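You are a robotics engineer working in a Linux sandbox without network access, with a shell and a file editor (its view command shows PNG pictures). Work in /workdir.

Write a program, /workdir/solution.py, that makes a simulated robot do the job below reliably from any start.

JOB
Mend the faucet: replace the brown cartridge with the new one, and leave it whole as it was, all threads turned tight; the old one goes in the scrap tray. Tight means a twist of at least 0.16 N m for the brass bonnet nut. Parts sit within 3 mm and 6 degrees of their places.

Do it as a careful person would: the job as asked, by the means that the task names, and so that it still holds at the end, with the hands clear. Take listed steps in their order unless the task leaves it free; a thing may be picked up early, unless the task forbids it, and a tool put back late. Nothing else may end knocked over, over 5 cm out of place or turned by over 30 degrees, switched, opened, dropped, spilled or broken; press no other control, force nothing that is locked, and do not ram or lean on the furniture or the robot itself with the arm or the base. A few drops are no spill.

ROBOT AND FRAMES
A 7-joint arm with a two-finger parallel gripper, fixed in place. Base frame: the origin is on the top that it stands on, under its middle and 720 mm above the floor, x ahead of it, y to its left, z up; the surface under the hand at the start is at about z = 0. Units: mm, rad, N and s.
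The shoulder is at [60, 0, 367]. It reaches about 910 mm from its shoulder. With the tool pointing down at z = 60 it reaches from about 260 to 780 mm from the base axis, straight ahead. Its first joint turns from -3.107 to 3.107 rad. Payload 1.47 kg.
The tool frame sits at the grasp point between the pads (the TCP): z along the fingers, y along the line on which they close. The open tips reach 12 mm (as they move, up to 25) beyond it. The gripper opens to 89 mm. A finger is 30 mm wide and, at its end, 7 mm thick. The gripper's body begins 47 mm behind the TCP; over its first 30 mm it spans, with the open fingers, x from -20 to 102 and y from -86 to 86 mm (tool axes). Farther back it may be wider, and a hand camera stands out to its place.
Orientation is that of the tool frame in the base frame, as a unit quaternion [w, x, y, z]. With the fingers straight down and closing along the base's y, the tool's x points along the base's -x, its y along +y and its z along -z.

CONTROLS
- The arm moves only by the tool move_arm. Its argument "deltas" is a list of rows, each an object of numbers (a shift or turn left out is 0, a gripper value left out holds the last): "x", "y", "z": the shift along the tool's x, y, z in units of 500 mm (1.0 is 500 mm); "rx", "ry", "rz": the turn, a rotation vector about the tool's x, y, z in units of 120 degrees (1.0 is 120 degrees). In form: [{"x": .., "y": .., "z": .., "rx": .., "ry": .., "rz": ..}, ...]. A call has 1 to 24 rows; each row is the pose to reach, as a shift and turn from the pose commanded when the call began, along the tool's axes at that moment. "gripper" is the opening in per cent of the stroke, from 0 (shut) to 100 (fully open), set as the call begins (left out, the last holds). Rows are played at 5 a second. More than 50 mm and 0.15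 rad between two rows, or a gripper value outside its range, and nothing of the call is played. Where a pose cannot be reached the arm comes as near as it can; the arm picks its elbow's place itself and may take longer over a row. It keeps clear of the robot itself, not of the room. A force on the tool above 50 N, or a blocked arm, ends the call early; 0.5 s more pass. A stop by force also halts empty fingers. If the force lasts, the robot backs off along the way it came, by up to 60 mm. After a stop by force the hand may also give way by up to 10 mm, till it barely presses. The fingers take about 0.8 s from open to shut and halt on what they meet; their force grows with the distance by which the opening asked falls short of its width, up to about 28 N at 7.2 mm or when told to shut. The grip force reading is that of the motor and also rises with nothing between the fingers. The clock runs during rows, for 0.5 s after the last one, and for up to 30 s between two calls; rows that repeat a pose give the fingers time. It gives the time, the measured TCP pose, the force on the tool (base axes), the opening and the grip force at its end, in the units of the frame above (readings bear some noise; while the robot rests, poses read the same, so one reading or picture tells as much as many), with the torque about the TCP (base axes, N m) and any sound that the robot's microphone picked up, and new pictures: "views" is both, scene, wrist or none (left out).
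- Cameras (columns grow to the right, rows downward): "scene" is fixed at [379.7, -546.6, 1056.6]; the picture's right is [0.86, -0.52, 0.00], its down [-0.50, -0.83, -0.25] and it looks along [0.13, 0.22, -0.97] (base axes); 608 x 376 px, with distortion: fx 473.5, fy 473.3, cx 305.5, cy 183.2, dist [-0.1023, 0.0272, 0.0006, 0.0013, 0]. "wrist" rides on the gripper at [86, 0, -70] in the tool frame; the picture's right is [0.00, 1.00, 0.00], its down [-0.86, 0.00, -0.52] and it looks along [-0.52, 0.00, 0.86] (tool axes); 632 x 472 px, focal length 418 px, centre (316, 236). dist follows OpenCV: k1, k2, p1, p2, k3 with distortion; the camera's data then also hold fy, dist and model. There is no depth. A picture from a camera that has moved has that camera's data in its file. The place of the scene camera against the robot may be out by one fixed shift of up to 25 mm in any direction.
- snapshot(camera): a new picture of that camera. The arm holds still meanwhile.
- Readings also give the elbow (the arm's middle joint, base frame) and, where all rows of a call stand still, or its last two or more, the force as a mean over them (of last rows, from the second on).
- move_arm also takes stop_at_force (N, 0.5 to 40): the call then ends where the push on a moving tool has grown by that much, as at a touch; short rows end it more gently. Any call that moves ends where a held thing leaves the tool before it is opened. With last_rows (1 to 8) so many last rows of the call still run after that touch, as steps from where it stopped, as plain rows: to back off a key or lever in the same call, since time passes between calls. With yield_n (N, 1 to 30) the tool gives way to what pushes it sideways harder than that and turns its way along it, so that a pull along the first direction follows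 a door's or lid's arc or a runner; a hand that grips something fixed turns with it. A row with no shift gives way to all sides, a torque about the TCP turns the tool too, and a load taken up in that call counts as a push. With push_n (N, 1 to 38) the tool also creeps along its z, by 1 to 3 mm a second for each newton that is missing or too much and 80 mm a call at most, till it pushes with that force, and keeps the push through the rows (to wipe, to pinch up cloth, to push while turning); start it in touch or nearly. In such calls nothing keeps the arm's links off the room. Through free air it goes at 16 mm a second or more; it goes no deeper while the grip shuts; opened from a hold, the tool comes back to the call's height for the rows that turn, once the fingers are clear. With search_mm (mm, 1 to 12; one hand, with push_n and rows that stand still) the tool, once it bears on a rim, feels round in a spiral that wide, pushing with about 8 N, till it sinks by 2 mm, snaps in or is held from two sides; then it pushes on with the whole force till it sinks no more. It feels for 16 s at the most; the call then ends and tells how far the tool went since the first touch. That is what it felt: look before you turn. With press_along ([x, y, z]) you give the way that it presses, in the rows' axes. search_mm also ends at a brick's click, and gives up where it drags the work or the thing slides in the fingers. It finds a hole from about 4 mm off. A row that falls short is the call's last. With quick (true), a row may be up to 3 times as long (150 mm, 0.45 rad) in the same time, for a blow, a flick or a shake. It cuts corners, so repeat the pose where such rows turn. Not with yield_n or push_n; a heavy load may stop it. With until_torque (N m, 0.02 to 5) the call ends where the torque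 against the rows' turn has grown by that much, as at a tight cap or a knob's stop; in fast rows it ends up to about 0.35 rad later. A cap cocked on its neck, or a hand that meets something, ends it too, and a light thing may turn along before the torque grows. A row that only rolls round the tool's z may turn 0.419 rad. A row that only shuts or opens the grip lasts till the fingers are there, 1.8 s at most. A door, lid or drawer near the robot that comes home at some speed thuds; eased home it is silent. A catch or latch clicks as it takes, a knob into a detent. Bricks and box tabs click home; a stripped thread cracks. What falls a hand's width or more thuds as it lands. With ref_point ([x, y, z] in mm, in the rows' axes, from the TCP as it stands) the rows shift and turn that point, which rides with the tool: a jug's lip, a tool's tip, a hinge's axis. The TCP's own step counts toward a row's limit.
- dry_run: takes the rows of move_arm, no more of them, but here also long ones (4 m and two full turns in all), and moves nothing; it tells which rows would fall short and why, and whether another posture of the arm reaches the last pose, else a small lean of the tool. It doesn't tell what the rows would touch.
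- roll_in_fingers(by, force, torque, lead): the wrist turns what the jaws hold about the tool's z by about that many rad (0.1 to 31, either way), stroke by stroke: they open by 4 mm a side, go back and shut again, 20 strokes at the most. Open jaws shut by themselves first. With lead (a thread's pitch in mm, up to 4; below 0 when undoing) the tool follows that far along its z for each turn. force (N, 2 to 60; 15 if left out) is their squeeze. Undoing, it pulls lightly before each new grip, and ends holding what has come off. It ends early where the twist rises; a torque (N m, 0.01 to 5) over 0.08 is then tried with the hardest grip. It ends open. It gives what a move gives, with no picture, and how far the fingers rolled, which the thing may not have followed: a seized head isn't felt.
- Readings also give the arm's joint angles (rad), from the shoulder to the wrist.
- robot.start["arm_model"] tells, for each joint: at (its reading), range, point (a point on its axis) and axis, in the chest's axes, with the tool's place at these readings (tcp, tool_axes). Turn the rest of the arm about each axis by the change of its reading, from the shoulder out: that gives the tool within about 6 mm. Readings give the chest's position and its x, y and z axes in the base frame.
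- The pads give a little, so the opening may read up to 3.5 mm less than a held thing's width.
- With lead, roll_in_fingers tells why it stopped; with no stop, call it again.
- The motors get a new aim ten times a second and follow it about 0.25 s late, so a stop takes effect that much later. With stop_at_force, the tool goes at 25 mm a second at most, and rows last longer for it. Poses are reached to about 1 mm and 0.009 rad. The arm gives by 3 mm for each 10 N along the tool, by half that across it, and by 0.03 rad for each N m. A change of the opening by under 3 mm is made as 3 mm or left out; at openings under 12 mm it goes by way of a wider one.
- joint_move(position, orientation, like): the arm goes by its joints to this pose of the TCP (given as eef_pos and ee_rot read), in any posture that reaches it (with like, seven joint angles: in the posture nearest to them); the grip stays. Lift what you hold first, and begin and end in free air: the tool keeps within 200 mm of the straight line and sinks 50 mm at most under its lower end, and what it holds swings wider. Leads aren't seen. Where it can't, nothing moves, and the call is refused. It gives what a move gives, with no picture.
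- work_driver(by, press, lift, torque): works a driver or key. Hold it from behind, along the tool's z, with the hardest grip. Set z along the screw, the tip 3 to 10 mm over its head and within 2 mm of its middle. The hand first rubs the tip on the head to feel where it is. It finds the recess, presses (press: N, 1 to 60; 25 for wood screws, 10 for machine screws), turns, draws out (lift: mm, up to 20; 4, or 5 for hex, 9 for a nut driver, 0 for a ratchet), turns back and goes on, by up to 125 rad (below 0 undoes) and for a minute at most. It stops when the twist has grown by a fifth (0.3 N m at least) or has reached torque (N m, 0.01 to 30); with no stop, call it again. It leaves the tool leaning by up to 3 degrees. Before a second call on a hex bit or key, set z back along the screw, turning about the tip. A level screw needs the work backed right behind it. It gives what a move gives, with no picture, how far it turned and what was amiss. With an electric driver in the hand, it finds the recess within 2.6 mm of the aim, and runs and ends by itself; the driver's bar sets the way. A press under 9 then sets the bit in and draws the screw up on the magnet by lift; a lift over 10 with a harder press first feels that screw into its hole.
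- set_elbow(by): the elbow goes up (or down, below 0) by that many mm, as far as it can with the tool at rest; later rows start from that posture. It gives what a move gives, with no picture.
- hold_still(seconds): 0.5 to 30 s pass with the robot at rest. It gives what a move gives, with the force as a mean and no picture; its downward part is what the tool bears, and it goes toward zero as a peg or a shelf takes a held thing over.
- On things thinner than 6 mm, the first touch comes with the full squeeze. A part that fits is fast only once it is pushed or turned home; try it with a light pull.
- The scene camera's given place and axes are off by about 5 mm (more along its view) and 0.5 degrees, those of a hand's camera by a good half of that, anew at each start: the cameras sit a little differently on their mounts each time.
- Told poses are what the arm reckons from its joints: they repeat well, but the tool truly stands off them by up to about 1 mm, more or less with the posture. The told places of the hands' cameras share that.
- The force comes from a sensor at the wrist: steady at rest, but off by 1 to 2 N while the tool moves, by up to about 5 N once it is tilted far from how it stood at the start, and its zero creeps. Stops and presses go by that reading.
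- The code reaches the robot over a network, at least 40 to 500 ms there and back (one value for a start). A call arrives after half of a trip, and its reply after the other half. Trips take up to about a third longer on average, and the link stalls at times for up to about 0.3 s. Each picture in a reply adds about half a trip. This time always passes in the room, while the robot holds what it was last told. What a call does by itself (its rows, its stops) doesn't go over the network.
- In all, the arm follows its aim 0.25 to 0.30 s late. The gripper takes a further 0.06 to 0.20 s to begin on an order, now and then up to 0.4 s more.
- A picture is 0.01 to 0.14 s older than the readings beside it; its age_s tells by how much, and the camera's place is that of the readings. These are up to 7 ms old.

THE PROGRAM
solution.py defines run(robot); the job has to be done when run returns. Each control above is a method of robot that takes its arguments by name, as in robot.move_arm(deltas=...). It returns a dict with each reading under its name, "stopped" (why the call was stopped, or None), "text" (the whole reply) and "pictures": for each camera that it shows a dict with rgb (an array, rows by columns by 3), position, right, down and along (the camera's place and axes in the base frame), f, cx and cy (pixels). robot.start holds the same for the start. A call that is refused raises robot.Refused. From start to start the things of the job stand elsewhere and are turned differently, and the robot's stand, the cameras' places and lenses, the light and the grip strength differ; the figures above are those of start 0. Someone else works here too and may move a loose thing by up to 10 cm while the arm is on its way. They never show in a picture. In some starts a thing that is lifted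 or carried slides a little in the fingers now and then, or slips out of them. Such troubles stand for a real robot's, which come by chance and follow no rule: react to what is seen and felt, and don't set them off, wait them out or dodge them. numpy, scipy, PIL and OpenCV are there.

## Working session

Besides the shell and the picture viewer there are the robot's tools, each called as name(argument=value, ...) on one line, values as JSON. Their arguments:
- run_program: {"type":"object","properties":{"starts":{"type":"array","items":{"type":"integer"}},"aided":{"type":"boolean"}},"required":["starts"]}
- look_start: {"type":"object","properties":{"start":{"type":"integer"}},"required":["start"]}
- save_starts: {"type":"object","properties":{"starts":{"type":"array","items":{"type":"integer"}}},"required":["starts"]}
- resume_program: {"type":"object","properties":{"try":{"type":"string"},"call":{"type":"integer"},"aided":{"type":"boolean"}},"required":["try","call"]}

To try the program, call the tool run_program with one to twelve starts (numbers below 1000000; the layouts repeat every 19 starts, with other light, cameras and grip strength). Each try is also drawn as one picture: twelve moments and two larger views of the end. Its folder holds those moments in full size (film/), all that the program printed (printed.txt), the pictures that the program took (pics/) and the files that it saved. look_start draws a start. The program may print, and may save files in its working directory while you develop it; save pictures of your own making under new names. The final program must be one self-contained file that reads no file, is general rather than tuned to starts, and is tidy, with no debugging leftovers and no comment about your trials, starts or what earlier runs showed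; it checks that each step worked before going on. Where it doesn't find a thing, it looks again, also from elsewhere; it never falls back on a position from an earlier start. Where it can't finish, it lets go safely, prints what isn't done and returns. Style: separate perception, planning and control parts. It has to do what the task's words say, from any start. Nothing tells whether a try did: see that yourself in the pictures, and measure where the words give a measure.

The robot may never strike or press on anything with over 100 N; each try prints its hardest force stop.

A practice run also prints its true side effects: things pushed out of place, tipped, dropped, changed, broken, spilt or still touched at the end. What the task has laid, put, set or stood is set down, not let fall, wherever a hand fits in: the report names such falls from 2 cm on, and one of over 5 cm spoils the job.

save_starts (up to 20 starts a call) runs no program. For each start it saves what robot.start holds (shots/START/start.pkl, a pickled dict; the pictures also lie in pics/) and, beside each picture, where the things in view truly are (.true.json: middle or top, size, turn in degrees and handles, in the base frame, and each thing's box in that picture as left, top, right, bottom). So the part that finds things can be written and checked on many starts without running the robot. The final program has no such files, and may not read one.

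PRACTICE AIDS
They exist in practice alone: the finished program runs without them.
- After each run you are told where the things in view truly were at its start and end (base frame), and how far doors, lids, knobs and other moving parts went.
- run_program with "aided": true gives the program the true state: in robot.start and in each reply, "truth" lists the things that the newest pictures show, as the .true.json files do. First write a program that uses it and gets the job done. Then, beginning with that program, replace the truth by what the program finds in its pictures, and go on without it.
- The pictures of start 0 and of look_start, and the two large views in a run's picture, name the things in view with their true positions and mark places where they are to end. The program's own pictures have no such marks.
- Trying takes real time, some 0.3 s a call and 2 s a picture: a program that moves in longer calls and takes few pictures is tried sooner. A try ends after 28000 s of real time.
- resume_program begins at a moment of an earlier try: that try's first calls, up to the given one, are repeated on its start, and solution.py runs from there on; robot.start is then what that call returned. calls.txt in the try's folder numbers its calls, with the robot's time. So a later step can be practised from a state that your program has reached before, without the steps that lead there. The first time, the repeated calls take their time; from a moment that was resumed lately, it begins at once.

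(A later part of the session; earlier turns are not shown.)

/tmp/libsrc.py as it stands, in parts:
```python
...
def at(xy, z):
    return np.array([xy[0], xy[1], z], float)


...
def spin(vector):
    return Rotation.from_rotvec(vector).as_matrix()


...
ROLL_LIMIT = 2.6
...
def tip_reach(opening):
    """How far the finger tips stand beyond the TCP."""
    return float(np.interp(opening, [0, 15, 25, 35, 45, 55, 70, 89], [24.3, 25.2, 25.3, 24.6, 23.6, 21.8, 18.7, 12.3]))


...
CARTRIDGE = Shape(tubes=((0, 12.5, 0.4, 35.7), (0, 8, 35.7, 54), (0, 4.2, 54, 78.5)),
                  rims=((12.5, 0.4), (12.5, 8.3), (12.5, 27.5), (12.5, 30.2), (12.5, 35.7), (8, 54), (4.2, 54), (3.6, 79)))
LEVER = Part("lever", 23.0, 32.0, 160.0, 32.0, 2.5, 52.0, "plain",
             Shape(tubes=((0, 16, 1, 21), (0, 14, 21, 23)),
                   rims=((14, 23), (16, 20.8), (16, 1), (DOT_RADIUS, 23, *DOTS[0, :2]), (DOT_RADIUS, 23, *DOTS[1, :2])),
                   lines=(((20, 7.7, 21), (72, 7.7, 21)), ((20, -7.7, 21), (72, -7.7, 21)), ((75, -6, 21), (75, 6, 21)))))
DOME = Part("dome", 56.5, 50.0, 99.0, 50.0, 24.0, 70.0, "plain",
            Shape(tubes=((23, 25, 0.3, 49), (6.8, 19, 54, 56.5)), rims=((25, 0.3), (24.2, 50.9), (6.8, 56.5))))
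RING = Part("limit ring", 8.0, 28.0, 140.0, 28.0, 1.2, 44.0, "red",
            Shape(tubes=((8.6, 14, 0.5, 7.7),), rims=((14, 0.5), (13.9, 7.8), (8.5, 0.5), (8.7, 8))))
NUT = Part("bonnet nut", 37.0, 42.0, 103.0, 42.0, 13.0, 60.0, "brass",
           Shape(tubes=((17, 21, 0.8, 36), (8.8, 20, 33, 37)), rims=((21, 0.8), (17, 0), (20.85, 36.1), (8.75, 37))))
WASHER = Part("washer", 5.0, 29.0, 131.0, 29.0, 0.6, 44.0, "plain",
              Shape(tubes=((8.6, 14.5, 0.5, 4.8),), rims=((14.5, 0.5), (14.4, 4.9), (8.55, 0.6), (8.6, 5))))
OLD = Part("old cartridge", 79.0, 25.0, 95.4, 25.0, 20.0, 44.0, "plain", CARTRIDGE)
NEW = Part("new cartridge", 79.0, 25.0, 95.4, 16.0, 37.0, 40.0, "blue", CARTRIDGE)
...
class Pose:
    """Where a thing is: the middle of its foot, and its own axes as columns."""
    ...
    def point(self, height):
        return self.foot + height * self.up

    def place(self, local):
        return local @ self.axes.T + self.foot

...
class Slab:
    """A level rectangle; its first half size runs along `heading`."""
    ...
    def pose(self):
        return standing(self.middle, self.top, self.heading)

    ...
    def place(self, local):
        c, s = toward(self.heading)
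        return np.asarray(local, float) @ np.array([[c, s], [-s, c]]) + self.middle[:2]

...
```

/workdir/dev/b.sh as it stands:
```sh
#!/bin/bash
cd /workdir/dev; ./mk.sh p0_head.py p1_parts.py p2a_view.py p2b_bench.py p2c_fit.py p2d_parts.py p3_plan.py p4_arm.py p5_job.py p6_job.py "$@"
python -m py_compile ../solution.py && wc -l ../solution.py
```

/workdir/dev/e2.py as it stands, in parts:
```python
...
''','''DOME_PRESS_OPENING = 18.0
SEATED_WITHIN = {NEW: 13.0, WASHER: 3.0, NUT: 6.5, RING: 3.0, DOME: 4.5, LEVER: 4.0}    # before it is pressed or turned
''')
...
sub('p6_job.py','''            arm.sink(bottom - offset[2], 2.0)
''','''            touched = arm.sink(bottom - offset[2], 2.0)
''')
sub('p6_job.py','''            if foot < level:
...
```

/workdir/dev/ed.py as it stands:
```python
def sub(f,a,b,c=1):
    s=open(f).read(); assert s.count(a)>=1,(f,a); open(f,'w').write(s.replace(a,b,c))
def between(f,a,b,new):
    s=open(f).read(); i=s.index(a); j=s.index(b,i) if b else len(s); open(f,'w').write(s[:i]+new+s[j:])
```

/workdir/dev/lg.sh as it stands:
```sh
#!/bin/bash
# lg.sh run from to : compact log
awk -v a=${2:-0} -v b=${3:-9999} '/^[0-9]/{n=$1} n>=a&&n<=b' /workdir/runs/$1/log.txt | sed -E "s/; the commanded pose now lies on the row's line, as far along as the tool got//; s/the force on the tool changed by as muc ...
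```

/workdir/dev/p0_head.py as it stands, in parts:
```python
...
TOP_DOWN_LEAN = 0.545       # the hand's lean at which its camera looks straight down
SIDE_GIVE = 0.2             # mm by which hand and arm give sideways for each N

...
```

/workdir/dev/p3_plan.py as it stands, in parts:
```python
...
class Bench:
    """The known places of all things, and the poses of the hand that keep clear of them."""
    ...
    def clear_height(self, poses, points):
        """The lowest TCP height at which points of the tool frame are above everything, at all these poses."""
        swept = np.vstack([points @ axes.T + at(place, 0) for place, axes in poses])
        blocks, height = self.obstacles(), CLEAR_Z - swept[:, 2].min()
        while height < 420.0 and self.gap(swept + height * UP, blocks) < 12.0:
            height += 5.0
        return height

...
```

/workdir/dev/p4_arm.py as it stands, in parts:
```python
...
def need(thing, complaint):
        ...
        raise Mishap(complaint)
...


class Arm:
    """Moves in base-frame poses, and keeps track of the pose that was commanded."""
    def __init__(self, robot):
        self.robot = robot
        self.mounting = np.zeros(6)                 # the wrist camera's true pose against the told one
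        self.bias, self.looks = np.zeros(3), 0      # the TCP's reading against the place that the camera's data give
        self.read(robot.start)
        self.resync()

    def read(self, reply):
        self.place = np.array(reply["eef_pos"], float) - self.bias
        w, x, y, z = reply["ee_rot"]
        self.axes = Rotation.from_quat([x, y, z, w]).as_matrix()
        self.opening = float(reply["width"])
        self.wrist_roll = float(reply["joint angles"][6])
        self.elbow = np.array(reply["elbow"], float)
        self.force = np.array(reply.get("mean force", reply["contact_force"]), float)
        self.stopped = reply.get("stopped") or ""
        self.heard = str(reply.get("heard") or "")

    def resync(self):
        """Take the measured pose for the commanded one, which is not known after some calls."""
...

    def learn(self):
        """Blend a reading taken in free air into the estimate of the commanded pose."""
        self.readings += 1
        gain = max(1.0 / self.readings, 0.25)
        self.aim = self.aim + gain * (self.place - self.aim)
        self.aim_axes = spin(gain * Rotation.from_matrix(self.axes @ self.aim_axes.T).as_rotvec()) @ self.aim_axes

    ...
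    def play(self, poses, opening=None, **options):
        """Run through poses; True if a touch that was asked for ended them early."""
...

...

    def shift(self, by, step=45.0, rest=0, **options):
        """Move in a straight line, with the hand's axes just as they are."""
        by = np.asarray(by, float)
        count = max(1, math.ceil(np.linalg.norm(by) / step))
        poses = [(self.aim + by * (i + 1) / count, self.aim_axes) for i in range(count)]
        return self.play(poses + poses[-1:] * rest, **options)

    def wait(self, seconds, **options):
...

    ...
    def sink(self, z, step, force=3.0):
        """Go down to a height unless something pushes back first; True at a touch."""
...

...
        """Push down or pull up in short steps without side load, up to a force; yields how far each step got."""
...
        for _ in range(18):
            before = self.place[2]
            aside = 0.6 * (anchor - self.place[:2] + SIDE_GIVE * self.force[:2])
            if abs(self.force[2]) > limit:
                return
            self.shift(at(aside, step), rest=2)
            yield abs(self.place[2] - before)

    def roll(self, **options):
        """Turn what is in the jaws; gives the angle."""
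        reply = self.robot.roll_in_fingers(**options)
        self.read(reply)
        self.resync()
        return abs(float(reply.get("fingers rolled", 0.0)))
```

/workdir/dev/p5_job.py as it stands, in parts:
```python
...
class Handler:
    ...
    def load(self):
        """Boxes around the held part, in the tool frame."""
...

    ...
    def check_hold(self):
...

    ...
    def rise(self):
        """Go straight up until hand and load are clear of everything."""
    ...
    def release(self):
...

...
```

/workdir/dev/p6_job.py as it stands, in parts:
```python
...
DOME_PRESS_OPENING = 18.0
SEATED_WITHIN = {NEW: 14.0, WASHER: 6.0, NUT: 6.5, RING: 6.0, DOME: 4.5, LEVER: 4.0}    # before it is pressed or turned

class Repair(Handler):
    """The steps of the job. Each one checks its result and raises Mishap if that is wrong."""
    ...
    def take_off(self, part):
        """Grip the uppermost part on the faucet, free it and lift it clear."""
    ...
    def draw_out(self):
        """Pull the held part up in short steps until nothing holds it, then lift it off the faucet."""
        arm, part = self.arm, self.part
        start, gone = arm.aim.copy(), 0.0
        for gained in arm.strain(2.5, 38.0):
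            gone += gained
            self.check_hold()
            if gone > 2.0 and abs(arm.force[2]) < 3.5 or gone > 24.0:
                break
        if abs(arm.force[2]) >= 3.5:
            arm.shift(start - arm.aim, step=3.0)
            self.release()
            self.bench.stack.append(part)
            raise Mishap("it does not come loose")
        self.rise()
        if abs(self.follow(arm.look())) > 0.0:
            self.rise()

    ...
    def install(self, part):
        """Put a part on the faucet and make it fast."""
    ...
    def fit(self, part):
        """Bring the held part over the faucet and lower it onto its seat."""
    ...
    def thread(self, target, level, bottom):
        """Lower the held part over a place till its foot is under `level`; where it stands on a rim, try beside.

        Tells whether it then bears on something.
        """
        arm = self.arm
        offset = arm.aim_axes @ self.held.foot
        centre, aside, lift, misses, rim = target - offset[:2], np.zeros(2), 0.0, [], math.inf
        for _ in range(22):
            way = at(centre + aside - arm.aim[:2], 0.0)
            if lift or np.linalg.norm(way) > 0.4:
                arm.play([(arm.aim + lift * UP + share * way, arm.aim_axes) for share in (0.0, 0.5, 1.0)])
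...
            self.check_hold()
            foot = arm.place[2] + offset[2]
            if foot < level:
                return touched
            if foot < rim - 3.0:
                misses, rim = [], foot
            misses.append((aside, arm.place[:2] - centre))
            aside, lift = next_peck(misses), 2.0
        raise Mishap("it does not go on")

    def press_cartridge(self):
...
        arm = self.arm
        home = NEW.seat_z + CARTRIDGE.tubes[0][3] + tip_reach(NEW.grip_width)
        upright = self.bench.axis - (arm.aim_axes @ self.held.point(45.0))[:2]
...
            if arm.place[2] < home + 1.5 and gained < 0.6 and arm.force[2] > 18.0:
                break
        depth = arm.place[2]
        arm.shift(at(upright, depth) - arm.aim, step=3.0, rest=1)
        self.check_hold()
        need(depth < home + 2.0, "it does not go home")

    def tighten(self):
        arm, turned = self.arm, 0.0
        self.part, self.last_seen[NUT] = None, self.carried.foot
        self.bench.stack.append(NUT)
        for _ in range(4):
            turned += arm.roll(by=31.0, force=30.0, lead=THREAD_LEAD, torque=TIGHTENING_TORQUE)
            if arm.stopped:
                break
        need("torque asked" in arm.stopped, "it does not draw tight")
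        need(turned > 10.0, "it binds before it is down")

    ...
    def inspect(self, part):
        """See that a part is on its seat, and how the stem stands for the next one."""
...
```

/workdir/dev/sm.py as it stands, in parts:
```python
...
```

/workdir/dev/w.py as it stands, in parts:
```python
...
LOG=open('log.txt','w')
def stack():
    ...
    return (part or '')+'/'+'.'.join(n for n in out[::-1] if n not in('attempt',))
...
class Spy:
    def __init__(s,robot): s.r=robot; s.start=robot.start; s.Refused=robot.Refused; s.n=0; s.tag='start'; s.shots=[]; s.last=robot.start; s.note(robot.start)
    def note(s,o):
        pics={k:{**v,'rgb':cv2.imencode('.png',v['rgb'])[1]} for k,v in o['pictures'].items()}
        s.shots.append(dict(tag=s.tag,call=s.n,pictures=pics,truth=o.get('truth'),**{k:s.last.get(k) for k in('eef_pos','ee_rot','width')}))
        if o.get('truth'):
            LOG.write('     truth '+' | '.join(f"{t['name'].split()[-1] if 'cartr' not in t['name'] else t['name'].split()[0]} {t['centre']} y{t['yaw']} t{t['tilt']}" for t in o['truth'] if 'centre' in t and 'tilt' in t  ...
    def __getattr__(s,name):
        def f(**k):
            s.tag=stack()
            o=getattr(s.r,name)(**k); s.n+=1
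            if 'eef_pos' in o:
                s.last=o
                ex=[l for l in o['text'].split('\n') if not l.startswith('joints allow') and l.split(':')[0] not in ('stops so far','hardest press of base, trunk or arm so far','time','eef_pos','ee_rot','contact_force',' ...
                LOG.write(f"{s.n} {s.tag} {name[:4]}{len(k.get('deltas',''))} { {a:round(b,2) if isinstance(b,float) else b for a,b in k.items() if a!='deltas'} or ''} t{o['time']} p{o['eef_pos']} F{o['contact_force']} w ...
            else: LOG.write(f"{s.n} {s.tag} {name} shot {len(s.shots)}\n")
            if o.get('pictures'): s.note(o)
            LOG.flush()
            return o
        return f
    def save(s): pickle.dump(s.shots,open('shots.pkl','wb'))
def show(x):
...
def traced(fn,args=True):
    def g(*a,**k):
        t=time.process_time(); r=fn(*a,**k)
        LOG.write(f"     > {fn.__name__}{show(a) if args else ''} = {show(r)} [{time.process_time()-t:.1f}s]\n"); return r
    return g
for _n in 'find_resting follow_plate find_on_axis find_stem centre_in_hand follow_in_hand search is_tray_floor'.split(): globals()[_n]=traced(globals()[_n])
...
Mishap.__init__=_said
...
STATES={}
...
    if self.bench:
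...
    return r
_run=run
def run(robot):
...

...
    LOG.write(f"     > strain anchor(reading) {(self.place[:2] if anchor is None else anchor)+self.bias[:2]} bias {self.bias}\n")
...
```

```bash
cd /workdir/dev && grep -n "SEATED_WITHIN\|def strain\|def press_cartridge\|def rise" p*.py && cat > e4.py <<'E'
from ed import *
sub('p6_job.py','{NEW: 13.0, WASHER: 3.0, NUT: 6.5, RING: 3.0,','{NEW: 14.0, WASHER: 6.0, NUT: 6.5, RING: 6.0,')
sub('p6_job.py','''            touched = arm.sink(bottom - offset[2], 2.0)
''','''            touched = arm.sink(bottom - offset[2], 2.0, 7.0 if self.part is NEW else 3.0)
''')
between('p6_job.py','    def press_cartridge(self):','    def tighten(self):','''    def press_cartridge(self):
        """Push it home with the finger tips on its shoulder, keeping it upright."""
        arm = self.arm
        home = NEW.seat_z + CARTRIDGE.tubes[0][3] + tip_reach(NEW.grip_width)
        upright = self.bench.axis - (arm.aim_axes @ self.held.point(45.0))[:2]
        for gained in arm.strain(-2.5, 37.0, upright):
            if arm.place[2] < home + 1.5 and gained < 0.6 and arm.force[2] > 18.0:
                break
        depth = arm.place[2]
        arm.shift(at(upright, depth) - arm.aim, step=3.0, rest=1)
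        self.check_hold()
        need(depth < home + 2.0, "it does not go home")

''')
sub('p4_arm.py','''    def strain(self, step, limit):
        """Push down or pull up in short steps without side load, up to a force; yields how far each step got."""
        anchor = self.place[:2].copy()
''','''    def strain(self, step, limit, anchor=None):
        """Push down or pull up in short steps without side load, up to a force; yields how far each step got."""
        anchor = self.place[:2].copy() if anchor is None else anchor
''')
sub('p4_arm.py','''    def shift(self, by,''','''    def unwind(self):
        """Roll the wrist back if it is at the end of its range."""
        if abs(self.wrist_roll) > ROLL_LIMIT + 0.15:
            self.play([(self.aim, self.aim_axes @ spin([0, 0, -math.copysign(0.4, self.wrist_roll)]))] * 2)

    def shift(self, by,''')
sub('p5_job.py','''        arm = self.arm
        height = self.bench.clear_height([(arm.aim, arm.aim_axes)]''','''        arm = self.arm
        arm.unwind()
        height = self.bench.clear_height([(arm.aim, arm.aim_axes)]''')
sub('w.py',"""q7 {o['joint angles'][6]}""","""q7 {o['joint angles'][6]} Z{tilt_of(o)} M{o['moment']}""")
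sub('w.py','class Spy:','''def tilt_of(o):
    w,x,y,z=o['ee_rot']; return np.round(-57.3*Rotation.from_quat([x,y,z,w]).as_matrix()[:2,2],1).tolist()
class Spy:''')
sub('w.py','_run=run','''_attempt=Repair.attempt
def dump(r):
    b=r.bench; nm=lambda d:{p.name:v for p,v in d.items()}
    return dict(mounting=r.arm.mounting,bias=r.arm.bias,looks=r.arm.looks,aim=r.arm.aim,aim_axes=r.arm.aim_axes,last_seen=nm(r.last_seen),
      slabs={k:vars(getattr(b,k)) for k in('mat','plate','tray')},stack=[p.name for p in b.stack],loose={k:vars(v) for k,v in nm(b.loose).items()},
      axis_on_plate=b.axis_on_plate,stem=vars(b.stem_on_plate),facing=b.facing)
STATES={}
def attempt(self,step,part=None):
    if self.bench:
        STATES[self.robot.n]=(step.__name__,part and part.name,copy.deepcopy(dump(self))); pickle.dump(STATES,open('states.pkl','wb'))
    return _attempt(self,step,part)
Repair.attempt=attempt
def restore(robot,path,call):
    d=pickle.load(open(path,'rb'))[call][2]; P={p.name:p for p in(LEVER,DOME,RING,NUT,WASHER,OLD,NEW)}
    r=Repair(robot); a=r.arm; a.mounting,a.bias,a.looks=d['mounting'],d['bias'],d['looks']; a.read(robot.start); a.aim,a.aim_axes=d['aim'],d['aim_axes']
    b=r.bench=Bench(*(Slab(**d['slabs'][k]) for k in('mat','plate','tray'))); b.stack=[P[n] for n in d['stack']]; b.loose={P[n]:Pose(**v) for n,v in d['loose'].items()}
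    b.axis_on_plate,b.stem_on_plate,b.facing=d['axis_on_plate'],Pose(**d['stem']),d['facing']; r.last_seen={P[n]:v for n,v in d['last_seen'].items()}
    return r
_run=run''')
sub('w.py',"""        LOG.write(f"     > {fn.__name__}{show(a) if args else ''} = {show(r)} [{time.process_time()-t:.1f}s]\\n"); return r""","""        LOG.write(f"     > {fn.__name__}{show(a) if args else ''} = {show(r)} [{time.process_time()-t:.1f}s]\\n"); return r""")
open('w.py','a').write('''
_strain=Arm.strain
def strain(self,step,limit,anchor=None):
    LOG.write(f"     > strain anchor(reading) {(self.place[:2] if anchor is None else anchor)+self.bias[:2]} bias {self.bias}\\n")
    return _strain(self,step,limit,anchor)
Arm.strain=strain
''')
E
python e4.py && ./b.sh && python lint.py | grep -v "unused \[\] set()"; sed -i 's/| cut -c1-/| sed -E "s\/ q7 [-0-9.]+\/\/" | cut -c1-/' lg.sh; ./b.sh w.py
```

```text
p4_arm.py:122:    def strain(self, step, limit):
p5_job.py:50:    def rise(self):
p6_job.py:10:SEATED_WITHIN = {NEW: 13.0, WASHER: 3.0, NUT: 6.5, RING: 3.0, DOME: 4.5, LEVER: 4.0}    # before it is pressed or turned
p6_job.py:191:        need(self.thread(target, part.seat_z + SEATED_WITHIN[part], part.seat_z - 5.0), "it finds no seat")
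p6_job.py:216:    def press_cartridge(self):
1771 ../solution.py
unused top ['run']
max line 140 lines 1771
1858 ../solution.py
```

run_program(starts=[9,10,11,12], aided=true)

```text
start 9: the program ran to its end; ended at 677 s after 302 calls; force stops 0; side effects: none; picture: runs/019_start9/film.png
truly, at the start (base frame, mm): faucet body middle [415.0, -348.0, 62.0], turned 41.0 degrees; new cartridge middle [747.0, -340.0, 52.0], turned 135.0 degrees; chrome faucet lever middle [416.0, -349.0, 169.0], turned 40.0 degrees; chrome dome cover middle [397.0, -327.0, 127.0], turned 41.0 degrees; scrap tray top [640.0, -333.0, 16.0], turned 0.0 degrees; leaflet middle [458.0, -28.0, 133.0], turned 1.0 degrees; faucet parts board middle [470.0, -293.0, 6.0], turned 0.0 degrees
truly, at the end (base frame, mm): faucet body middle [414.0, -348.0, 62.0], turned 41.0 degrees; chrome faucet lever middle [417.0, -351.0, 170.0], turned 41.0 degrees; chrome dome cover middle [396.0, -327.0, 127.0], turned 46.0 degrees; brown cartridge middle [645.0, -335.0, 56.0], turned 38.0 degrees; scrap tray top [640.0, -333.0, 16.0], turned 0.0 degrees; scrap tray middle [640.0, -333.0, 25.0], turned 0.0 degrees; faucet parts board middle [470.0, -293.0, 6.0], turned 0.0 degrees; leaflet middle [458.0, -28.0, 133.0], turned 1.0 degrees
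new cartridge: it has slid in the fingers
The faucet is mended.

start 10: the program ran to its end; ended at 635 s after 269 calls; force stops 0; side effects: none; picture: runs/019_start10/film.png
truly, at the start (base frame, mm): faucet body middle [57.0, -446.0, 62.0], turned -54.0 degrees; new cartridge middle [408.0, -719.0, 52.0], turned 165.0 degrees; chrome faucet lever middle [56.0, -447.0, 169.0], turned -55.0 degrees; chrome dome cover middle [80.0, -430.0, 127.0], turned -54.0 degrees; scrap tray top [198.0, -599.0, 16.0], turned 89.0 degrees; faucet parts board middle [116.0, -533.0, 6.0], turned -46.0 degrees
truly, at the end (base frame, mm): faucet body middle [57.0, -446.0, 62.0], turned -55.0 degrees; chrome faucet lever middle [55.0, -448.0, 170.0], turned -55.0 degrees; chrome dome cover middle [80.0, -430.0, 127.0], turned -54.0 degrees; brown cartridge middle [199.0, -597.0, 56.0], turned 13.0 degrees; scrap tray top [198.0, -599.0, 16.0], turned 89.0 degrees; scrap tray middle [198.0, -599.0, 25.0], turned 89.0 degrees; faucet parts board middle [116.0, -533.0, 6.0], turned -46.0 degrees; leaflet middle [320.0, -345.0, 133.0], turned -45.0 degrees
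The faucet is mended.

start 11: the program ran to its end; ended at 638 s after 256 calls; force stops 0; side effects: none; picture: runs/019_start11/film.png
truly, at the start (base frame, mm): faucet body middle [224.0, -354.0, 62.0], turned 23.0 degrees; new cartridge middle [722.0, -202.0, 52.0], turned -153.0 degrees; chrome faucet lever middle [224.0, -356.0, 169.0], turned 23.0 degrees; chrome dome cover middle [213.0, -329.0, 127.0], turned 23.0 degrees; scrap tray top [514.0, -292.0, 16.0], turned -81.0 degrees; faucet parts board middle [420.0, -293.0, 6.0], turned 0.0 degrees; scrap tray middle [514.0, -292.0, 25.0], turned -81.0 degrees
truly, at the end (base frame, mm): faucet body middle [224.0, -354.0, 62.0], turned 23.0 degrees; chrome faucet lever middle [225.0, -358.0, 169.0], turned 24.0 degrees; chrome dome cover middle [213.0, -329.0, 127.0], turned 28.0 degrees; brown cartridge middle [515.0, -293.0, 56.0], turned 57.0 degrees; scrap tray top [514.0, -292.0, 16.0], turned -81.0 degrees; scrap tray middle [514.0, -292.0, 25.0], turned -81.0 degrees; faucet parts board middle [420.0, -293.0, 6.0], turned 0.0 degrees; leaflet middle [428.0, -12.0, 133.0], turned -2.0 degrees
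The faucet is mended.

start 12: the program ran to its end; ended at 649 s after 263 calls; force stops 0; side effects: none; picture: runs/019_start12/film.png
truly, at the start (base frame, mm): faucet body middle [93.0, -480.0, 62.0], turned -43.0 degrees; new cartridge middle [268.0, -786.0, 52.0], turned 70.0 degrees; chrome faucet lever middle [92.0, -481.0, 169.0], turned -43.0 degrees; chrome dome cover middle [112.0, -460.0, 127.0], turned -43.0 degrees; scrap tray top [275.0, -575.0, 16.0], turned -74.0 degrees; leaflet middle [314.0, -343.0, 133.0], turned -45.0 degrees; faucet parts board middle [125.0, -539.0, 6.0], turned -45.0 degrees
truly, at the end (base frame, mm): faucet body middle [93.0, -480.0, 62.0], turned -43.0 degrees; chrome faucet lever middle [92.0, -482.0, 170.0], turned -43.0 degrees; chrome dome cover middle [112.0, -460.0, 127.0], turned -43.0 degrees; brown cartridge middle [277.0, -576.0, 56.0], turned 21.0 degrees; scrap tray top [275.0, -575.0, 16.0], turned -74.0 degrees; scrap tray middle [275.0, -575.0, 25.0], turned -74.0 degrees; leaflet middle [314.0, -343.0, 133.0], turned -45.0 degrees; faucet parts board middle [125.0, -540.0, 6.0], turned -45.0 degrees
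The faucet is mended.
```

```bash
cd /workdir/dev; python sm.py 019_start{9,10,11,12}; for r in 9 10 11 12; do echo == $r; grep -B3 -A400 "press_cartridge" ../runs/019_start$r/log.txt | awk '/press_cartridge/||/install.release/||/> strain/||/fit.thread/{print} /find_stem/{print; exit}' | sed -E 's/new cartridge.install.//; s/q7 [-0-9.]+//; s/ E[0-9].*//; s/ +/ /g; s/press_cartridge move//' | cut -c1-170;  tail -12 ../runs/019_start$r/log.txt | grep truth | tail -1 | cut -c1-170; done
```

```text
019_start9 pecks {'lever': 9} stem ['1.4 -1.9', '1.4 -1.7', '0.6 -0.8', '0.6 -0.6', '0.6 -0.6']
   lever  Pose([ 396.7 -326.48 160. ] h-49.5 up[ 0. 0. 57.3]), 0.00, 3.00) = (Pose([ 395.33 -325.4 160.07] h-49.3 up[ 4.47 -4.21 56.97]), 0.60) [0.1s]
   lever  Pose([ 396.19 -326.43 160. ] h-49.5 up[ 0. 0. 57.3]), 0.00, 4.00) = (Pose([ 396.27 -326.92 160.04] h-49.6 up[ 3.51 -3.5 57.09]), 0.51) [0.1s]
  154 new cartridge/install.fit.visit ('it has slid in the fingers',)
019_start10 pecks {'lever': 1} stem ['-0.8 -1.1', '-1.1 -1.1', '-0.3 -0.6', '-0.6 -0.6', '-0.9 -0.9']
   lever  Pose([ 79.38 -429.4 160. ] h-144.5 up[ 0. 0. 57.3]), 0.00, 3.00) = (Pose([ 80.1 -428.66 160.05] h-144.5 up[-4.16 -3.4 57.05]), 0.54) [0.1s]
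   lever  Pose([ 79.4 -429.29 160. ] h-144.7 up[ 0. 0. 57.3]), 0.00, 4.00) = (Pose([ 79.4 -429.9 160.04] h-144.8 up[-3.79 -2.68 57.11]), 0.58) [0.1s]

019_start11 pecks {'lever': 3} stem ['0.8 -1.7', '0.9 -2.0', '0.3 -1.1', '0.3 -1.1', '0.3 -1.1']
   lever  Pose([ 212.08 -328.63 160. ] h-66.9 up[ 0. 0. 57.3]), 0.00, 3.00) = (Pose([ 211.78 -327.57 160.04] h-66.9 up[ 1.8 -4.41 57.1 ]), 0.65) [0.1s]
   lever  Pose([ 212.1 -328.45 160. ] h-66.7 up[ 0. 0. 57.3]), 0.00, 4.00) = (Pose([ 212.33 -329.5 160.04] h-66.6 up[ 1.89 -4.51 57.09]), 0.63) [0.1s]

019_start12 pecks {} stem ['-0.8 -2.0', '-1.1 -2.3', '-0.0 -0.6', '-0.0 -0.6', '-0.0 -0.6']
   lever  Pose([ 112.05 -458.78 160. ] h-132.9 up[ 0. 0. 57.3]), 0.00, 3.00) = (Pose([ 112.74 -458.58 160.04] h-132.7 up[-3.39 -3.4 57.1 ]), 0.60) [0.1s]
   lever  Pose([ 112.1 -459.22 160. ] h-132.8 up[ 0. 0. 57.3]), 0.00, 4.00) = (Pose([ 112.61 -459.6 160.02] h-132.6 up[-2.3 -2.35 57.21]), 0.59) [0.1s]

== 9
174 fit.thread move14 {'stop_at_force': 7.0} t390.9 p[396.5, -326.3, 171.0] F[-0.2, 0.3, 0.4] w15.6 Z[-0.3, -0.0] M[0.06, 0.05, 0.02]
 > strain anchor(reading) [ 396.74 -327.29] bias [ 0.25 -0.61 -0.26]
175 3 t392.2 p[396.8, -326.7, 171.0] F[-3.5, 3.4, 6.1] w15.6 Z[0.0, -0.3] M[0.2, 0.17, 0.03]
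176 3 t393.4 p[396.8, -327.4, 170.7] F[-4.0, 5.1, 11.2] w15.6 Z[-0.1, -0.2] M[0.22, 0.18, 0.03]
177 3 t394.7 p[396.8, -327.6, 168.0] F[-1.7, 3.4, 8.7] w15.6 Z[-0.3, -0.1] M[0.19, 0.11, 0.0]
178 3 t396.0 p[396.8, -327.6, 167.9] F[-3.4, 4.1, 14.4] w15.6 Z[-0.3, -0.0] M[0.24, 0.19, 0.01]
179 3 t397.2 p[397.2, -327.5, 167.4] F[-3.9, 3.3, 16.4] w15.6 Z[-0.3, 0.1] M[0.21, 0.25, 0.03]
180 3 t398.5 p[396.9, -327.6, 164.5] F[-2.4, 3.2, 15.9] w15.6 Z[-0.4, 0.2] M[0.19, 0.15, 0.02]
181 3 t399.7 p[396.7, -327.3, 163.3] F[-2.3, 2.0, 16.3] w15.6 Z[-0.5, 0.5] M[0.11, 0.09, 0.0]
182 3 t401.0 p[396.9, -327.3, 162.8] F[-4.0, 3.5, 22.1] w15.6 Z[-0.5, 0.3] M[0.21, 0.2, 0.02]
183 3 t402.4 p[396.4, -327.3, 160.3] F[-2.8, 2.3, 21.5] w15.6 Z[-0.6, 0.5] M[0.15, 0.13, 0.01]
184 3 t403.7 p[396.7, -327.4, 157.6] F[-2.4, 2.2, 21.4] w15.6 Z[-0.7, 0.7] M[0.08, 0.12, 0.02]
185 3 t405.0 p[396.5, -327.1, 156.7] F[-3.8, 3.4, 24.6] w15.6 Z[-0.7, 0.7] M[0.08, 0.18, 0.06]
186 3 t406.3 p[396.5, -327.1, 156.7] F[-3.3, 4.6, 28.0] w15.6 Z[-0.7, 0.7] M[0.08, 0.18, -0.01]
187 7 t408.3 p[396.6, -327.3, 156.9] F[-0.2, 0.6, 1.1] w15.6 Z[-0.5, 0.2] M[-0.1, -0.04, -0.01]
188 release move3 {'gripper': 45.05} t410.0 p[396.6, -327.4, 156.9] F[0.1, 0.0, 0.5] w40.4 Z[-0.4, 0.2] M[0.0, 0.01, 0.01]
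 > find_stem(Pose([ 396.03 -326.39 95.4 ] h-49.5 up[ 0. 0. 57.3]), 113.00) = Pose([ 395.79 -325.94 95.4 ] h-49.5 up[ 1.4 -1.93 57.25]) [0.0s]
     truth body [414.0, -348.0, 62.0] y41.0 t0 | new [397.0, -328.0, 135.0] y84.0 t1 | lever [417.0, -351.0, 170.0] y41.0 t4 | cover [396.0, -327.0, 127.0] y46.0 t0 | bro
== 10
156 fit.thread move14 {'stop_at_force': 7.0} t361.2 p[79.9, -430.3, 168.6] F[0.6, -0.5, -1.0] w15.5 Z[0.1, 0.0] M[-0.05, -0.05, -0.02]
 > strain anchor(reading) [ 79.24 -430.27] bias [-0.09 -0.53 -0.15]
157 3 t362.4 p[79.8, -430.5, 168.5] F[1.5, 2.1, 4.9] w15.5 Z[-0.1, -0.0] M[0.07, -0.07, -0.02]
158 3 t363.6 p[79.7, -430.5, 168.2] F[1.6, 2.5, 8.5] w15.5 Z[-0.1, -0.0] M[0.12, -0.08, -0.02]
159 3 t364.9 p[79.5, -430.5, 165.9] F[1.4, 2.5, 8.7] w15.5 Z[-0.0, -0.0] M[0.1, -0.09, -0.03]
160 3 t366.1 p[79.7, -430.5, 163.3] F[1.3, 1.7, 9.4] w15.5 Z[-0.1, 0.2] M[0.05, -0.08, -0.02]
161 3 t367.3 p[79.5, -430.4, 161.5] F[1.3, 2.5, 11.9] w15.5 Z[-0.2, 0.2] M[0.08, -0.09, -0.02]
162 3 t368.5 p[79.5, -430.5, 159.6] F[1.4, 2.5, 12.0] w15.5 Z[-0.2, 0.2] M[0.08, -0.08, -0.01]
163 3 t369.8 p[79.4, -430.4, 157.2] F[1.5, 1.8, 11.9] w15.5 Z[-0.1, 0.3] M[0.02, -0.12, -0.01]
164 3 t371.0 p[79.7, -430.4, 156.2] F[0.3, 3.3, 15.5] w15.5 Z[0.0, 0.4] M[0.09, -0.02, -0.01]
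165 3 t372.2 p[79.7, -430.5, 156.1] F[1.7, 7.1, 23.5] w15.5 Z[0.0, 0.3] M[0.16, 0.02, -0.03]
166 5 t373.9 p[79.7, -430.6, 156.4] F[0.1, 0.3, 0.9] w15.5 Z[0.1, 0.1] M[-0.1, -0.06, -0.01]
167 release move3 {'gripper': 45.05} t375.5 p[79.7, -430.6, 156.3] F[-0.3, 0.2, 0.3] w40.3 Z[0.1, 0.1] M[-0.02, -0.03, 0.0]
 > find_stem(Pose([ 79.43 -429.36 95.4 ] h-144.7 up[ 0. 0. 57.3]), 113.00) = Pose([ 79.65 -429.25 95.4 ] h-144.7 up[-0.83 -1.13 57.28]) [0.0s]
     truth body [57.0, -446.0, 62.0] y-55.0 t0 | new [79.0, -431.0, 135.0] y108.0 t1 | lever [55.0, -448.0, 170.0] y-55.0 t4 | cover [80.0, -430.0, 127.0] y-54.0 t0 | bro
== 11
137 fit.thread move14 {'stop_at_force': 7.0} t362.6 p[212.8, -329.0, 168.2] F[0.0, -0.8, -5.4] w16.0 Z[-0.2, 0.3] M[-0.1, -0.04, -0.03]
 > strain anchor(reading) [ 212.77 -329.54] bias [ 0.43 -0.32 -0.28]
138 3 t363.8 p[212.9, -329.3, 168.2] F[-1.1, 2.6, -0.4] w16.0 Z[-0.1, 0.1] M[0.06, 0.02, -0.01]
139 3 t365.0 p[213.0, -329.8, 168.3] F[-2.7, 5.1, 6.3] w16.0 Z[-0.1, -0.2] M[0.22, 0.04, 0.0]
140 3 t366.2 p[213.3, -330.2, 168.1] F[-2.8, 3.9, 9.5] w16.0 Z[-0.2, 0.3] M[0.18, 0.06, 0.0]
141 3 t367.4 p[213.2, -330.7, 167.7] F[-1.3, 3.6, 12.3] w16.0 Z[-0.4, 0.3] M[0.22, -0.01, -0.01]
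142 3 t368.6 p[213.1, -330.0, 165.5] F[-1.0, 1.4, 11.6] w16.0 Z[-0.5, 0.6] M[0.09, -0.02, 0.0]
143 3 t369.8 p[213.0, -330.0, 163.1] F[-1.1, 2.1, 13.2] w16.0 Z[-0.5, 0.6] M[0.13, -0.03, -0.02]
144 3 t371.0 p[213.0, -329.9, 162.7] F[-1.7, 2.2, 17.1] w16.0 Z[-0.6, 0.8] M[0.13, 0.01, 0.0]
145 3 t372.1 p[212.9, -330.1, 160.2] F[-1.7, 2.0, 17.4] w16.0 Z[-0.6, 0.8] M[0.12, -0.01, 0.0]
146 3 t373.3 p[212.9, -330.0, 157.6] F[-1.7, 2.1, 17.0] w16.0 Z[-0.6, 0.8] M[0.12, -0.01, -0.01]
147 3 t374.5 p[212.8, -329.8, 156.4] F[-1.7, 2.2, 19.2] w16.0 Z[-0.5, 1.0] M[0.1, -0.06, 0.07]
148 3 t375.7 p[212.8, -329.8, 156.3] F[-3.0, 4.3, 24.7] w16.0 Z[-0.5, 1.0] M[0.12, -0.03, 0.05]
149 7 t377.7 p[212.9, -330.0, 156.6] F[0.4, -1.8, -6.6] w16.0 Z[-0.3, 0.4] M[-0.15, -0.11, 0.06]
150 release move3 {'gripper': 45.05} t379.7 p[212.9, -330.0, 156.5] F[-0.3, 0.1, -0.6] w39.7 Z[-0.3, 0.4] M[0.0, -0.05, 0.01]
 > find_stem(Pose([ 212.18 -328.86 95.4 ] h-66.8 up[ 0. 0. 57.3]), 113.00) = Pose([ 212.03 -328.61 95.4 ] h-66.8 up[ 0.82 -1.74 57.27]) [0.0s]
     truth body [224.0, -354.0, 62.0] y23.0 t0 | new [213.0, -330.0, 135.0] y146.0 t1 | lever [225.0, -358.0, 169.0] y24.0 t5 | cover [213.0, -329.0, 127.0] y28.0 t0 | br
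== 12
151 fit.thread move14 {'stop_at_force': 7.0} t369.5 p[111.5, -459.9, 169.0] F[0.8, 0.8, -2.7] w15.5 Z[-0.2, -0.2] M[0.02, 0.11, 0.0]
 > strain anchor(reading) [ 111.46 -460.53] bias [-0.64 -0.41 -0.37]
152 3 t370.9 p[111.5, -460.3, 169.0] F[0.2, 4.5, 2.6] w15.5 Z[-0.2, -0.5] M[0.2, 0.14, 0.02]
153 3 t372.2 p[111.8, -460.5, 168.9] F[-0.3, 6.5, 6.4] w15.5 Z[-0.1, -0.6] M[0.29, 0.11, 0.04]
154 3 t373.4 p[111.7, -460.5, 168.8] F[-0.3, 5.3, 9.0] w15.5 Z[-0.1, -0.3] M[0.3, 0.1, 0.04]
155 3 t374.7 p[111.8, -460.9, 167.0] F[0.2, 6.3, 11.4] w15.5 Z[-0.2, -0.2] M[0.3, 0.14, 0.02]
156 3 t376.0 p[111.4, -460.6, 165.4] F[0.4, 3.5, 10.4] w15.5 Z[-0.2, 0.2] M[0.21, 0.13, 0.02]
157 3 t377.2 p[111.7, -460.5, 163.1] F[0.3, 3.3, 10.6] w15.5 Z[-0.2, 0.2] M[0.22, 0.13, 0.02]
158 3 t378.6 p[111.5, -460.5, 161.8] F[1.3, 5.6, 15.0] w15.5 Z[-0.4, 0.1] M[0.28, 0.07, 0.02]
159 3 t379.9 p[111.7, -460.5, 160.0] F[0.0, 4.3, 14.8] w15.5 Z[-0.2, 0.3] M[0.22, 0.08, 0.02]
160 3 t381.1 p[111.7, -460.5, 157.9] F[0.2, 3.9, 14.5] w15.5 Z[-0.2, 0.3] M[0.17, 0.11, 0.03]
161 3 t382.4 p[111.7, -460.2, 156.5] F[0.3, 3.4, 17.7] w15.5 Z[-0.1, 0.6] M[0.21, 0.14, 0.01]
162 3 t383.8 p[111.7, -460.3, 156.4] F[1.4, 5.7, 21.8] w15.5 Z[-0.1, 0.6] M[0.22, 0.11, -0.02]
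163 7 t385.8 p[111.8, -460.6, 156.7] F[0.9, -1.6, -5.1] w15.5 Z[-0.2, 0.1] M[-0.02, 0.12, 0.04]
164 release move3 {'gripper': 45.05} t387.9 p[111.8, -460.6, 156.6] F[1.0, 0.0, 0.7] w40.3 Z[-0.2, 0.1] M[0.0, 0.15, 0.01]
 > find_stem(Pose([ 112.27 -458.92 95.4 ] h-132.8 up[ 0. 0. 57.3]), 113.00) = Pose([ 112.31 -458.83 95.4 ] h-132.8 up[-0.85 -1.99 57.26]) [0.0s]
     truth body [93.0, -480.0, 62.0] y-43.0 t0 | new [112.0, -460.0, 135.0] y-114.0 t0 | lever [92.0, -482.0, 170.0] y-43.0 t3 | cover [112.0, -460.0, 127.0] y-43.0 t0 | 
```

```bash
cd /workdir/dev && for r in 9 11 12; do echo == $r;  grep "dome/lay_aside.take_off\|old cartridge/scrap.take_off" ../runs/019_start$r/log.txt | grep -v "snapshot\|visit" | sed -E 's/(lay_aside|scrap).take_off.//; s/q7 [-0-9.]+//; s/ E[0-9]+//; s/ +/ /g; s/ t[0-9.]+ / /' | cut -c1-140; python - <<E
import pickle
print([(k,v[0],v[1]) for k,v in pickle.load(open('/workdir/runs/019_start$r/states.pkl','rb')).items()])
E
done
```

```text
== 9
38 dome/close_on move19 {'stop_at_force': 5.0} p[396.8, -326.9, 145.7] F[0.0, 0.0, 0.0] w70.4 Z[0.1, -0.0] M[0.0, 0.0, 0.01] 
39 dome/close_on move1 {'gripper': 0.0} p[396.8, -327.0, 145.9] F[-0.1, 0.3, 0.2] w50.0 Z[0.1, -0.0] M[-0.05, 0.0, 0.0] 
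41 dome/draw_out move3 p[396.8, -327.0, 145.9] F[1.3, -1.3, -5.6] w50.0 Z[0.1, -0.0] M[-0.03, -0.04, 0.01] 
42 dome/draw_out move3 p[397.5, -327.3, 150.7] F[-0.1, 0.0, -0.5] w50.0 Z[0.1, -0.0] M[0.0, -0.01, 0.0] ['heard: pop']
43 dome/draw_out.rise move5 p[397.2, -327.5, 237.3] F[0.0, 0.1, -0.5] w50.0 Z[0.1, -0.0] M[-0.01, 0.01, 0.0] 
111 old cartridge/close_on.go move2 p[396.9, -327.3, 236.2] F[-0.1, 0.2, 0.1] w44.0 Z[-0.0, -0.1] M[-0.02, -0.03, 0.0] 
112 old cartridge/close_on move20 {'stop_at_force': 5.0} p[396.1, -327.2, 140.1] F[-0.1, 0.2, 0.3] w43.6 Z[-0.0, -0.1] M[-0.02, -0.01, 0.0] 
113 old cartridge/close_on move1 {'gripper': 0.0} p[396.5, -326.8, 140.6] F[1.0, 1.1, 0.5] w24.8 Z[-0.2, -0.2] M[-0.02, 0.07, 0.04] 
115 old cartridge/draw_out move3 p[396.5, -326.8, 140.6] F[2.7, -0.7, -4.5] w24.8 Z[-0.2, -0.2] M[-0.01, -0.06, -0.01] 
116 old cartridge/draw_out move3 p[396.5, -326.5, 140.6] F[5.0, -2.8, -12.0] w24.8 Z[-0.3, -0.0] M[-0.1, -0.19, 0.02] 
117 old cartridge/draw_out move3 p[396.2, -326.4, 141.1] F[3.8, -1.9, -14.1] w24.8 Z[-0.1, -0.3] M[-0.06, -0.18, 0.02] 
118 old cartridge/draw_out move3 p[395.2, -326.4, 142.2] F[3.5, -1.4, -17.1] w24.8 Z[-0.1, -0.5] M[-0.08, -0.16, 0.0] 
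119 old cartridge/draw_out move3 p[396.0, -326.4, 146.1] F[-2.3, 1.4, -15.1] w24.8 Z[0.4, -0.4] M[0.03, 0.09, -0.01] 
120 old cartridge/draw_out move3 p[397.1, -327.1, 150.4] F[-3.2, 2.3, -11.7] w24.8 Z[0.4, -0.4] M[0.09, 0.1, 0.0] 
121 old cartridge/draw_out move3 p[397.0, -327.1, 153.2] F[-2.1, 1.8, -12.2] w24.8 Z[0.2, -0.4] M[0.06, 0.11, 0.0] 
122 old cartridge/draw_out move3 p[398.3, -328.2, 160.7] F[-0.1, -0.1, -0.3] w24.8 Z[-0.0, -0.1] M[0.02, -0.01, 0.0] 
123 old cartridge/draw_out.rise move2 p[397.8, -327.7, 169.9] F[0.0, -0.1, -0.3] w24.8 Z[-0.0, -0.1] M[0.02, -0.01, 0.0] 
[(8, 'calibrate', None), (18, 'lay_aside', 'lever'), (35, 'lay_aside', 'dome'), (51, 'lay_aside', 'limit ring'), (68, 'lay_aside', 'bonnet nut'), (90, 'lay_aside', 'washer'), (108, 'scrap', 'old cartridge'), (132, 'install', 'new cartridge'), (191, 'install', 'washer'), (206, 'install', 'bonnet nut'), (224, 'install', 'limit ring'), (238, 'install', 'dome'), (264, 'install', 'lever'), (296, 'check_tray', 'old cartridge')]
== 11
42 dome/close_on.go move2 p[212.2, -328.9, 236.0] F[0.1, -0.2, 0.1] w70.4 Z[-0.1, -0.1] M[0.03, 0.01, 0.01] 
43 dome/close_on move19 {'stop_at_force': 5.0} p[212.7, -328.7, 145.2] F[-0.2, 0.2, -0.6] w70.4 Z[-0.1, -0.2] M[-0.02, -0.03, 0.01] 
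44 dome/close_on move1 {'gripper': 0.0} p[212.6, -328.9, 145.3] F[-0.1, -0.1, 0.1] w49.9 Z[0.1, -0.1] M[0.0, 0.01, 0.01] 
46 dome/draw_out move3 p[212.6, -328.9, 145.3] F[1.4, -3.6, -8.3] w49.9 Z[0.1, 0.1] M[-0.06, 0.0, 0.01] 
47 dome/draw_out move3 p[212.8, -328.9, 150.4] F[0.2, -0.1, -0.7] w49.9 Z[0.1, -0.1] M[0.01, 0.03, 0.0] ['heard: pop']
48 dome/draw_out.rise move5 p[213.2, -329.1, 237.2] F[-0.3, -0.1, -0.5] w49.9 Z[0.1, -0.1] M[0.02, -0.04, 0.0] 
108 old cartridge/close_on.go move2 p[212.6, -328.5, 235.6] F[0.0, -0.1, -0.6] w44.0 Z[0.0, -0.2] M[0.02, -0.01, 0.0] 
109 old cartridge/close_on move20 {'stop_at_force': 5.0} p[212.3, -328.7, 140.4] F[-0.1, 0.1, -0.6] w44.0 Z[0.0, -0.2] M[-0.01, -0.03, 0.0] 
110 old cartridge/close_on move1 {'gripper': 0.0} p[212.3, -328.7, 140.5] F[0.2, 0.2, -0.2] w24.8 Z[-0.1, -0.1] M[0.0, -0.01, 0.01] 
112 old cartridge/draw_out move3 p[212.3, -328.6, 140.5] F[0.7, -1.6, -6.6] w24.8 Z[-0.1, -0.1] M[-0.03, -0.07, 0.04] 
113 old cartridge/draw_out move3 p[212.1, -328.1, 141.5] F[1.7, -2.9, -12.0] w24.8 Z[0.1, -0.1] M[-0.1, -0.05, 0.0] 
114 old cartridge/draw_out move3 p[212.0, -328.0, 142.7] F[2.0, -2.6, -13.1] w24.8 Z[-0.0, -0.3] M[-0.1, -0.06, 0.0] 
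115 old cartridge/draw_out move3 p[212.7, -328.4, 146.1] F[-1.8, 1.9, -11.7] w24.8 Z[0.3, -0.4] M[0.09, 0.07, 0.0] 
116 old cartridge/draw_out move3 p[213.1, -329.5, 150.4] F[-0.7, 2.1, -8.9] w24.8 Z[0.1, -0.1] M[0.07, 0.05, 0.0] 
117 old cartridge/draw_out move3 p[213.0, -330.1, 155.5] F[-0.1, 0.0, -1.0] w24.8 Z[-0.0, 0.2] M[0.02, -0.01, -0.01] 
118 old cartridge/draw_out.rise move2 p[213.0, -329.5, 169.7] F[0.0, 0.1, -1.0] w24.8 Z[-0.0, 0.2] M[-0.01, -0.01, -0.01] 
[(8, 'calibrate', None), (23, 'lay_aside', 'lever'), (39, 'lay_aside', 'dome'), (56, 'lay_aside', 'limit ring'), (72, 'lay_aside', 'bonnet nut'), (89, 'lay_aside', 'washer'), (105, 'scrap', 'old cartridge'), (126, 'install', 'new cartridge'), (153, 'install', 'washer'), (169, 'install', 'bonnet nut'), (188, 'install', 'limit ring'), (203, 'install', 'dome'), (230, 'install', 'lever'), (250, 'check_tray', 'old cartridge')]
== 12
37 dome/close_on.go move2 p[112.0, -459.1, 236.0] F[0.2, 0.4, 0.4] w70.3 Z[0.1, 0.0] M[-0.05, 0.04, -0.01] 
38 dome/close_on move19 {'stop_at_force': 5.0} p[111.2, -459.1, 144.8] F[0.0, 0.0, 0.3] w69.9 Z[0.1, 0.0] M[0.0, 0.0, 0.01] 
39 dome/close_on move1 {'gripper': 0.0} p[111.8, -459.9, 145.8] F[0.5, -2.5, 2.0] w50.0 Z[0.1, 0.2] M[0.06, -0.01, -0.06] 
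41 dome/draw_out move3 p[111.7, -459.2, 147.5] F[0.1, -0.5, -0.3] w50.0 Z[0.1, 0.2] M[-0.03, -0.02, 0.0] ['heard: pop']
42 dome/draw_out move3 p[111.5, -460.0, 150.3] F[0.2, 0.0, 0.3] w50.0 Z[0.1, 0.2] M[0.0, 0.03, 0.0] 
43 dome/draw_out.rise move5 p[111.3, -460.3, 237.5] F[-0.2, 0.2, -0.3] w50.0 Z[0.1, 0.0] M[-0.04, -0.01, 0.0] 
107 old cartridge/close_on.go move2 p[111.6, -459.2, 235.5] F[0.5, 0.3, 0.0] w44.1 Z[0.2, 0.1] M[-0.04, 0.09, 0.0] 
108 old cartridge/close_on move20 {'stop_at_force': 5.0} p[111.9, -458.8, 140.5] F[0.8, 0.7, 0.1] w43.7 Z[0.2, -0.1] M[-0.11, 0.11, 0.0] 
109 old cartridge/close_on move1 {'gripper': 0.0} p[112.2, -459.0, 140.6] F[2.2, -0.5, 0.3] w24.8 Z[0.2, 0.2] M[-0.13, 0.2, -0.05] 
111 old cartridge/draw_out move3 p[112.2, -459.0, 140.6] F[2.1, -2.3, -3.9] w24.8 Z[0.2, 0.2] M[-0.21, 0.18, -0.02] 
112 old cartridge/draw_out move3 p[112.1, -458.7, 140.8] F[2.2, -5.4, -10.0] w24.8 Z[0.2, 0.2] M[-0.27, 0.07, 0.01] 
113 old cartridge/draw_out move3 p[112.1, -458.5, 140.9] F[2.5, -5.6, -13.6] w24.8 Z[0.2, -0.1] M[-0.31, 0.09, 0.03] 
114 old cartridge/draw_out move3 p[111.8, -458.3, 142.1] F[2.1, -3.0, -13.5] w24.8 Z[0.1, -0.3] M[-0.15, 0.06, 0.02] 
115 old cartridge/draw_out move3 p[112.0, -458.4, 144.8] F[1.1, -3.3, -14.3] w24.8 Z[0.2, -0.3] M[-0.16, 0.13, 0.01] 
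116 old cartridge/draw_out move3 p[112.6, -460.0, 151.1] F[-0.7, 3.1, -9.6] w24.8 Z[0.3, -0.4] M[0.05, 0.09, -0.01] 
117 old cartridge/draw_out move3 p[112.6, -462.2, 158.4] F[0.6, 0.5, 0.4] w24.8 Z[0.2, 0.2] M[-0.08, 0.1, 0.0] 
118 old cartridge/draw_out.rise move2 p[112.4, -461.3, 170.4] F[0.7, 0.5, -0.2] w24.8 Z[0.2, 0.1] M[-0.08, 0.11, 0.0] 
[(8, 'calibrate', None), (18, 'lay_aside', 'lever'), (34, 'lay_aside', 'dome'), (51, 'lay_aside', 'limit ring'), (66, 'lay_aside', 'bonnet nut'), (87, 'lay_aside', 'washer'), (104, 'scrap', 'old cartridge'), (126, 'install', 'new cartridge'), (167, 'install', 'washer'), (182, 'install', 'bonnet nut'), (201, 'install', 'limit ring'), (216, 'install', 'dome'), (242, 'install', 'lever'), (257, 'check_tray', 'old cartridge')]
```

```bash
cd /workdir/dev && cat > e5.py <<'E'
from ed import *
between('p4_arm.py','    def strain(self','    def roll(self','''    def strain(self, step, limit):
        """Push down or pull up in short steps, giving way to side loads, up to a force; yields how far each step got."""
        for _ in range(30):
            before = self.place[2]
            if abs(self.force[2]) > limit:
                return
            self.shift(at(SIDE_GIVE * self.force[:2], step), rest=2)
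            yield abs(self.place[2] - before)

    def relax(self):
        """End a push or a pull where the hand now is."""
        self.shift(self.place - self.aim, step=3.0, rest=1)

''')
sub('p0_head.py','SIDE_GIVE = 0.2 ','SIDE_GIVE = 0.27')
sub('p4_arm.py','''        self.read(robot.start)
''','''        self.idle_force = np.zeros(3)
        self.read(robot.start)
''')
sub('p4_arm.py','''reply["contact_force"]), float)
''','''reply["contact_force"]), float) - self.idle_force
''')
sub('p4_arm.py','''        """Blend a reading taken in free air into the estimate of the commanded pose."""
''','''        """Use a reading taken in free air: for the force's zero, and for the estimate of the commanded pose."""
        self.idle_force, self.force = self.idle_force + self.force, np.zeros(3)
''')
between('p6_job.py','    def press_cartridge(self):','    def tighten(self):','''    def press_cartridge(self):
        """Push it home with the finger tips on its shoulder."""
        arm = self.arm
        home = NEW.seat_z + CARTRIDGE.tubes[0][3] + tip_reach(NEW.grip_width)
        for gained in arm.strain(-1.6, 37.0):
            if arm.place[2] < home + 1.5 and gained < 0.4 and arm.force[2] > 18.0:
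                break
        depth = arm.place[2]
        arm.relax()
        self.check_hold()
        need(depth < home + 2.0, "it does not go home")

''')
sub('p6_job.py','for gained in arm.strain(2.5, 38.0):','for gained in arm.strain(1.8, 38.0):')
between('w.py','_strain=Arm.strain',None,'')
E
python e5.py; cat > x1.py <<'E'
def run(robot):
    spy=Spy(robot)
    try:
        r=restore(spy,PATH,CALL); a=r.arm; b=r.bench
        r.install(NEW)
        for k in range(3):
            r.take_off(NEW)
            r.fit(NEW)
            if k==1:
                a.read(spy.move_arm(deltas=[{}]*15,push_n=24.0,yield_n=1.0)); a.resync(); a.wait(0.4)
                a.read(spy.set_elbow(by=1.0)); a.relax()
            else: r.press_cartridge()
            r.release(); b.stack.append(NEW); r.rise(); r.inspect(NEW)
    except Exception: print(traceback.format_exc()[-1200:]); LOG.write(traceback.format_exc())
    finally: spy.save(); LOG.flush()
E
echo "PATH,CALL='/workdir/runs/019_start12/states.pkl',126" > xc.py; ./b.sh w.py xc.py x1.py
```

```text
1872 ../solution.py
```

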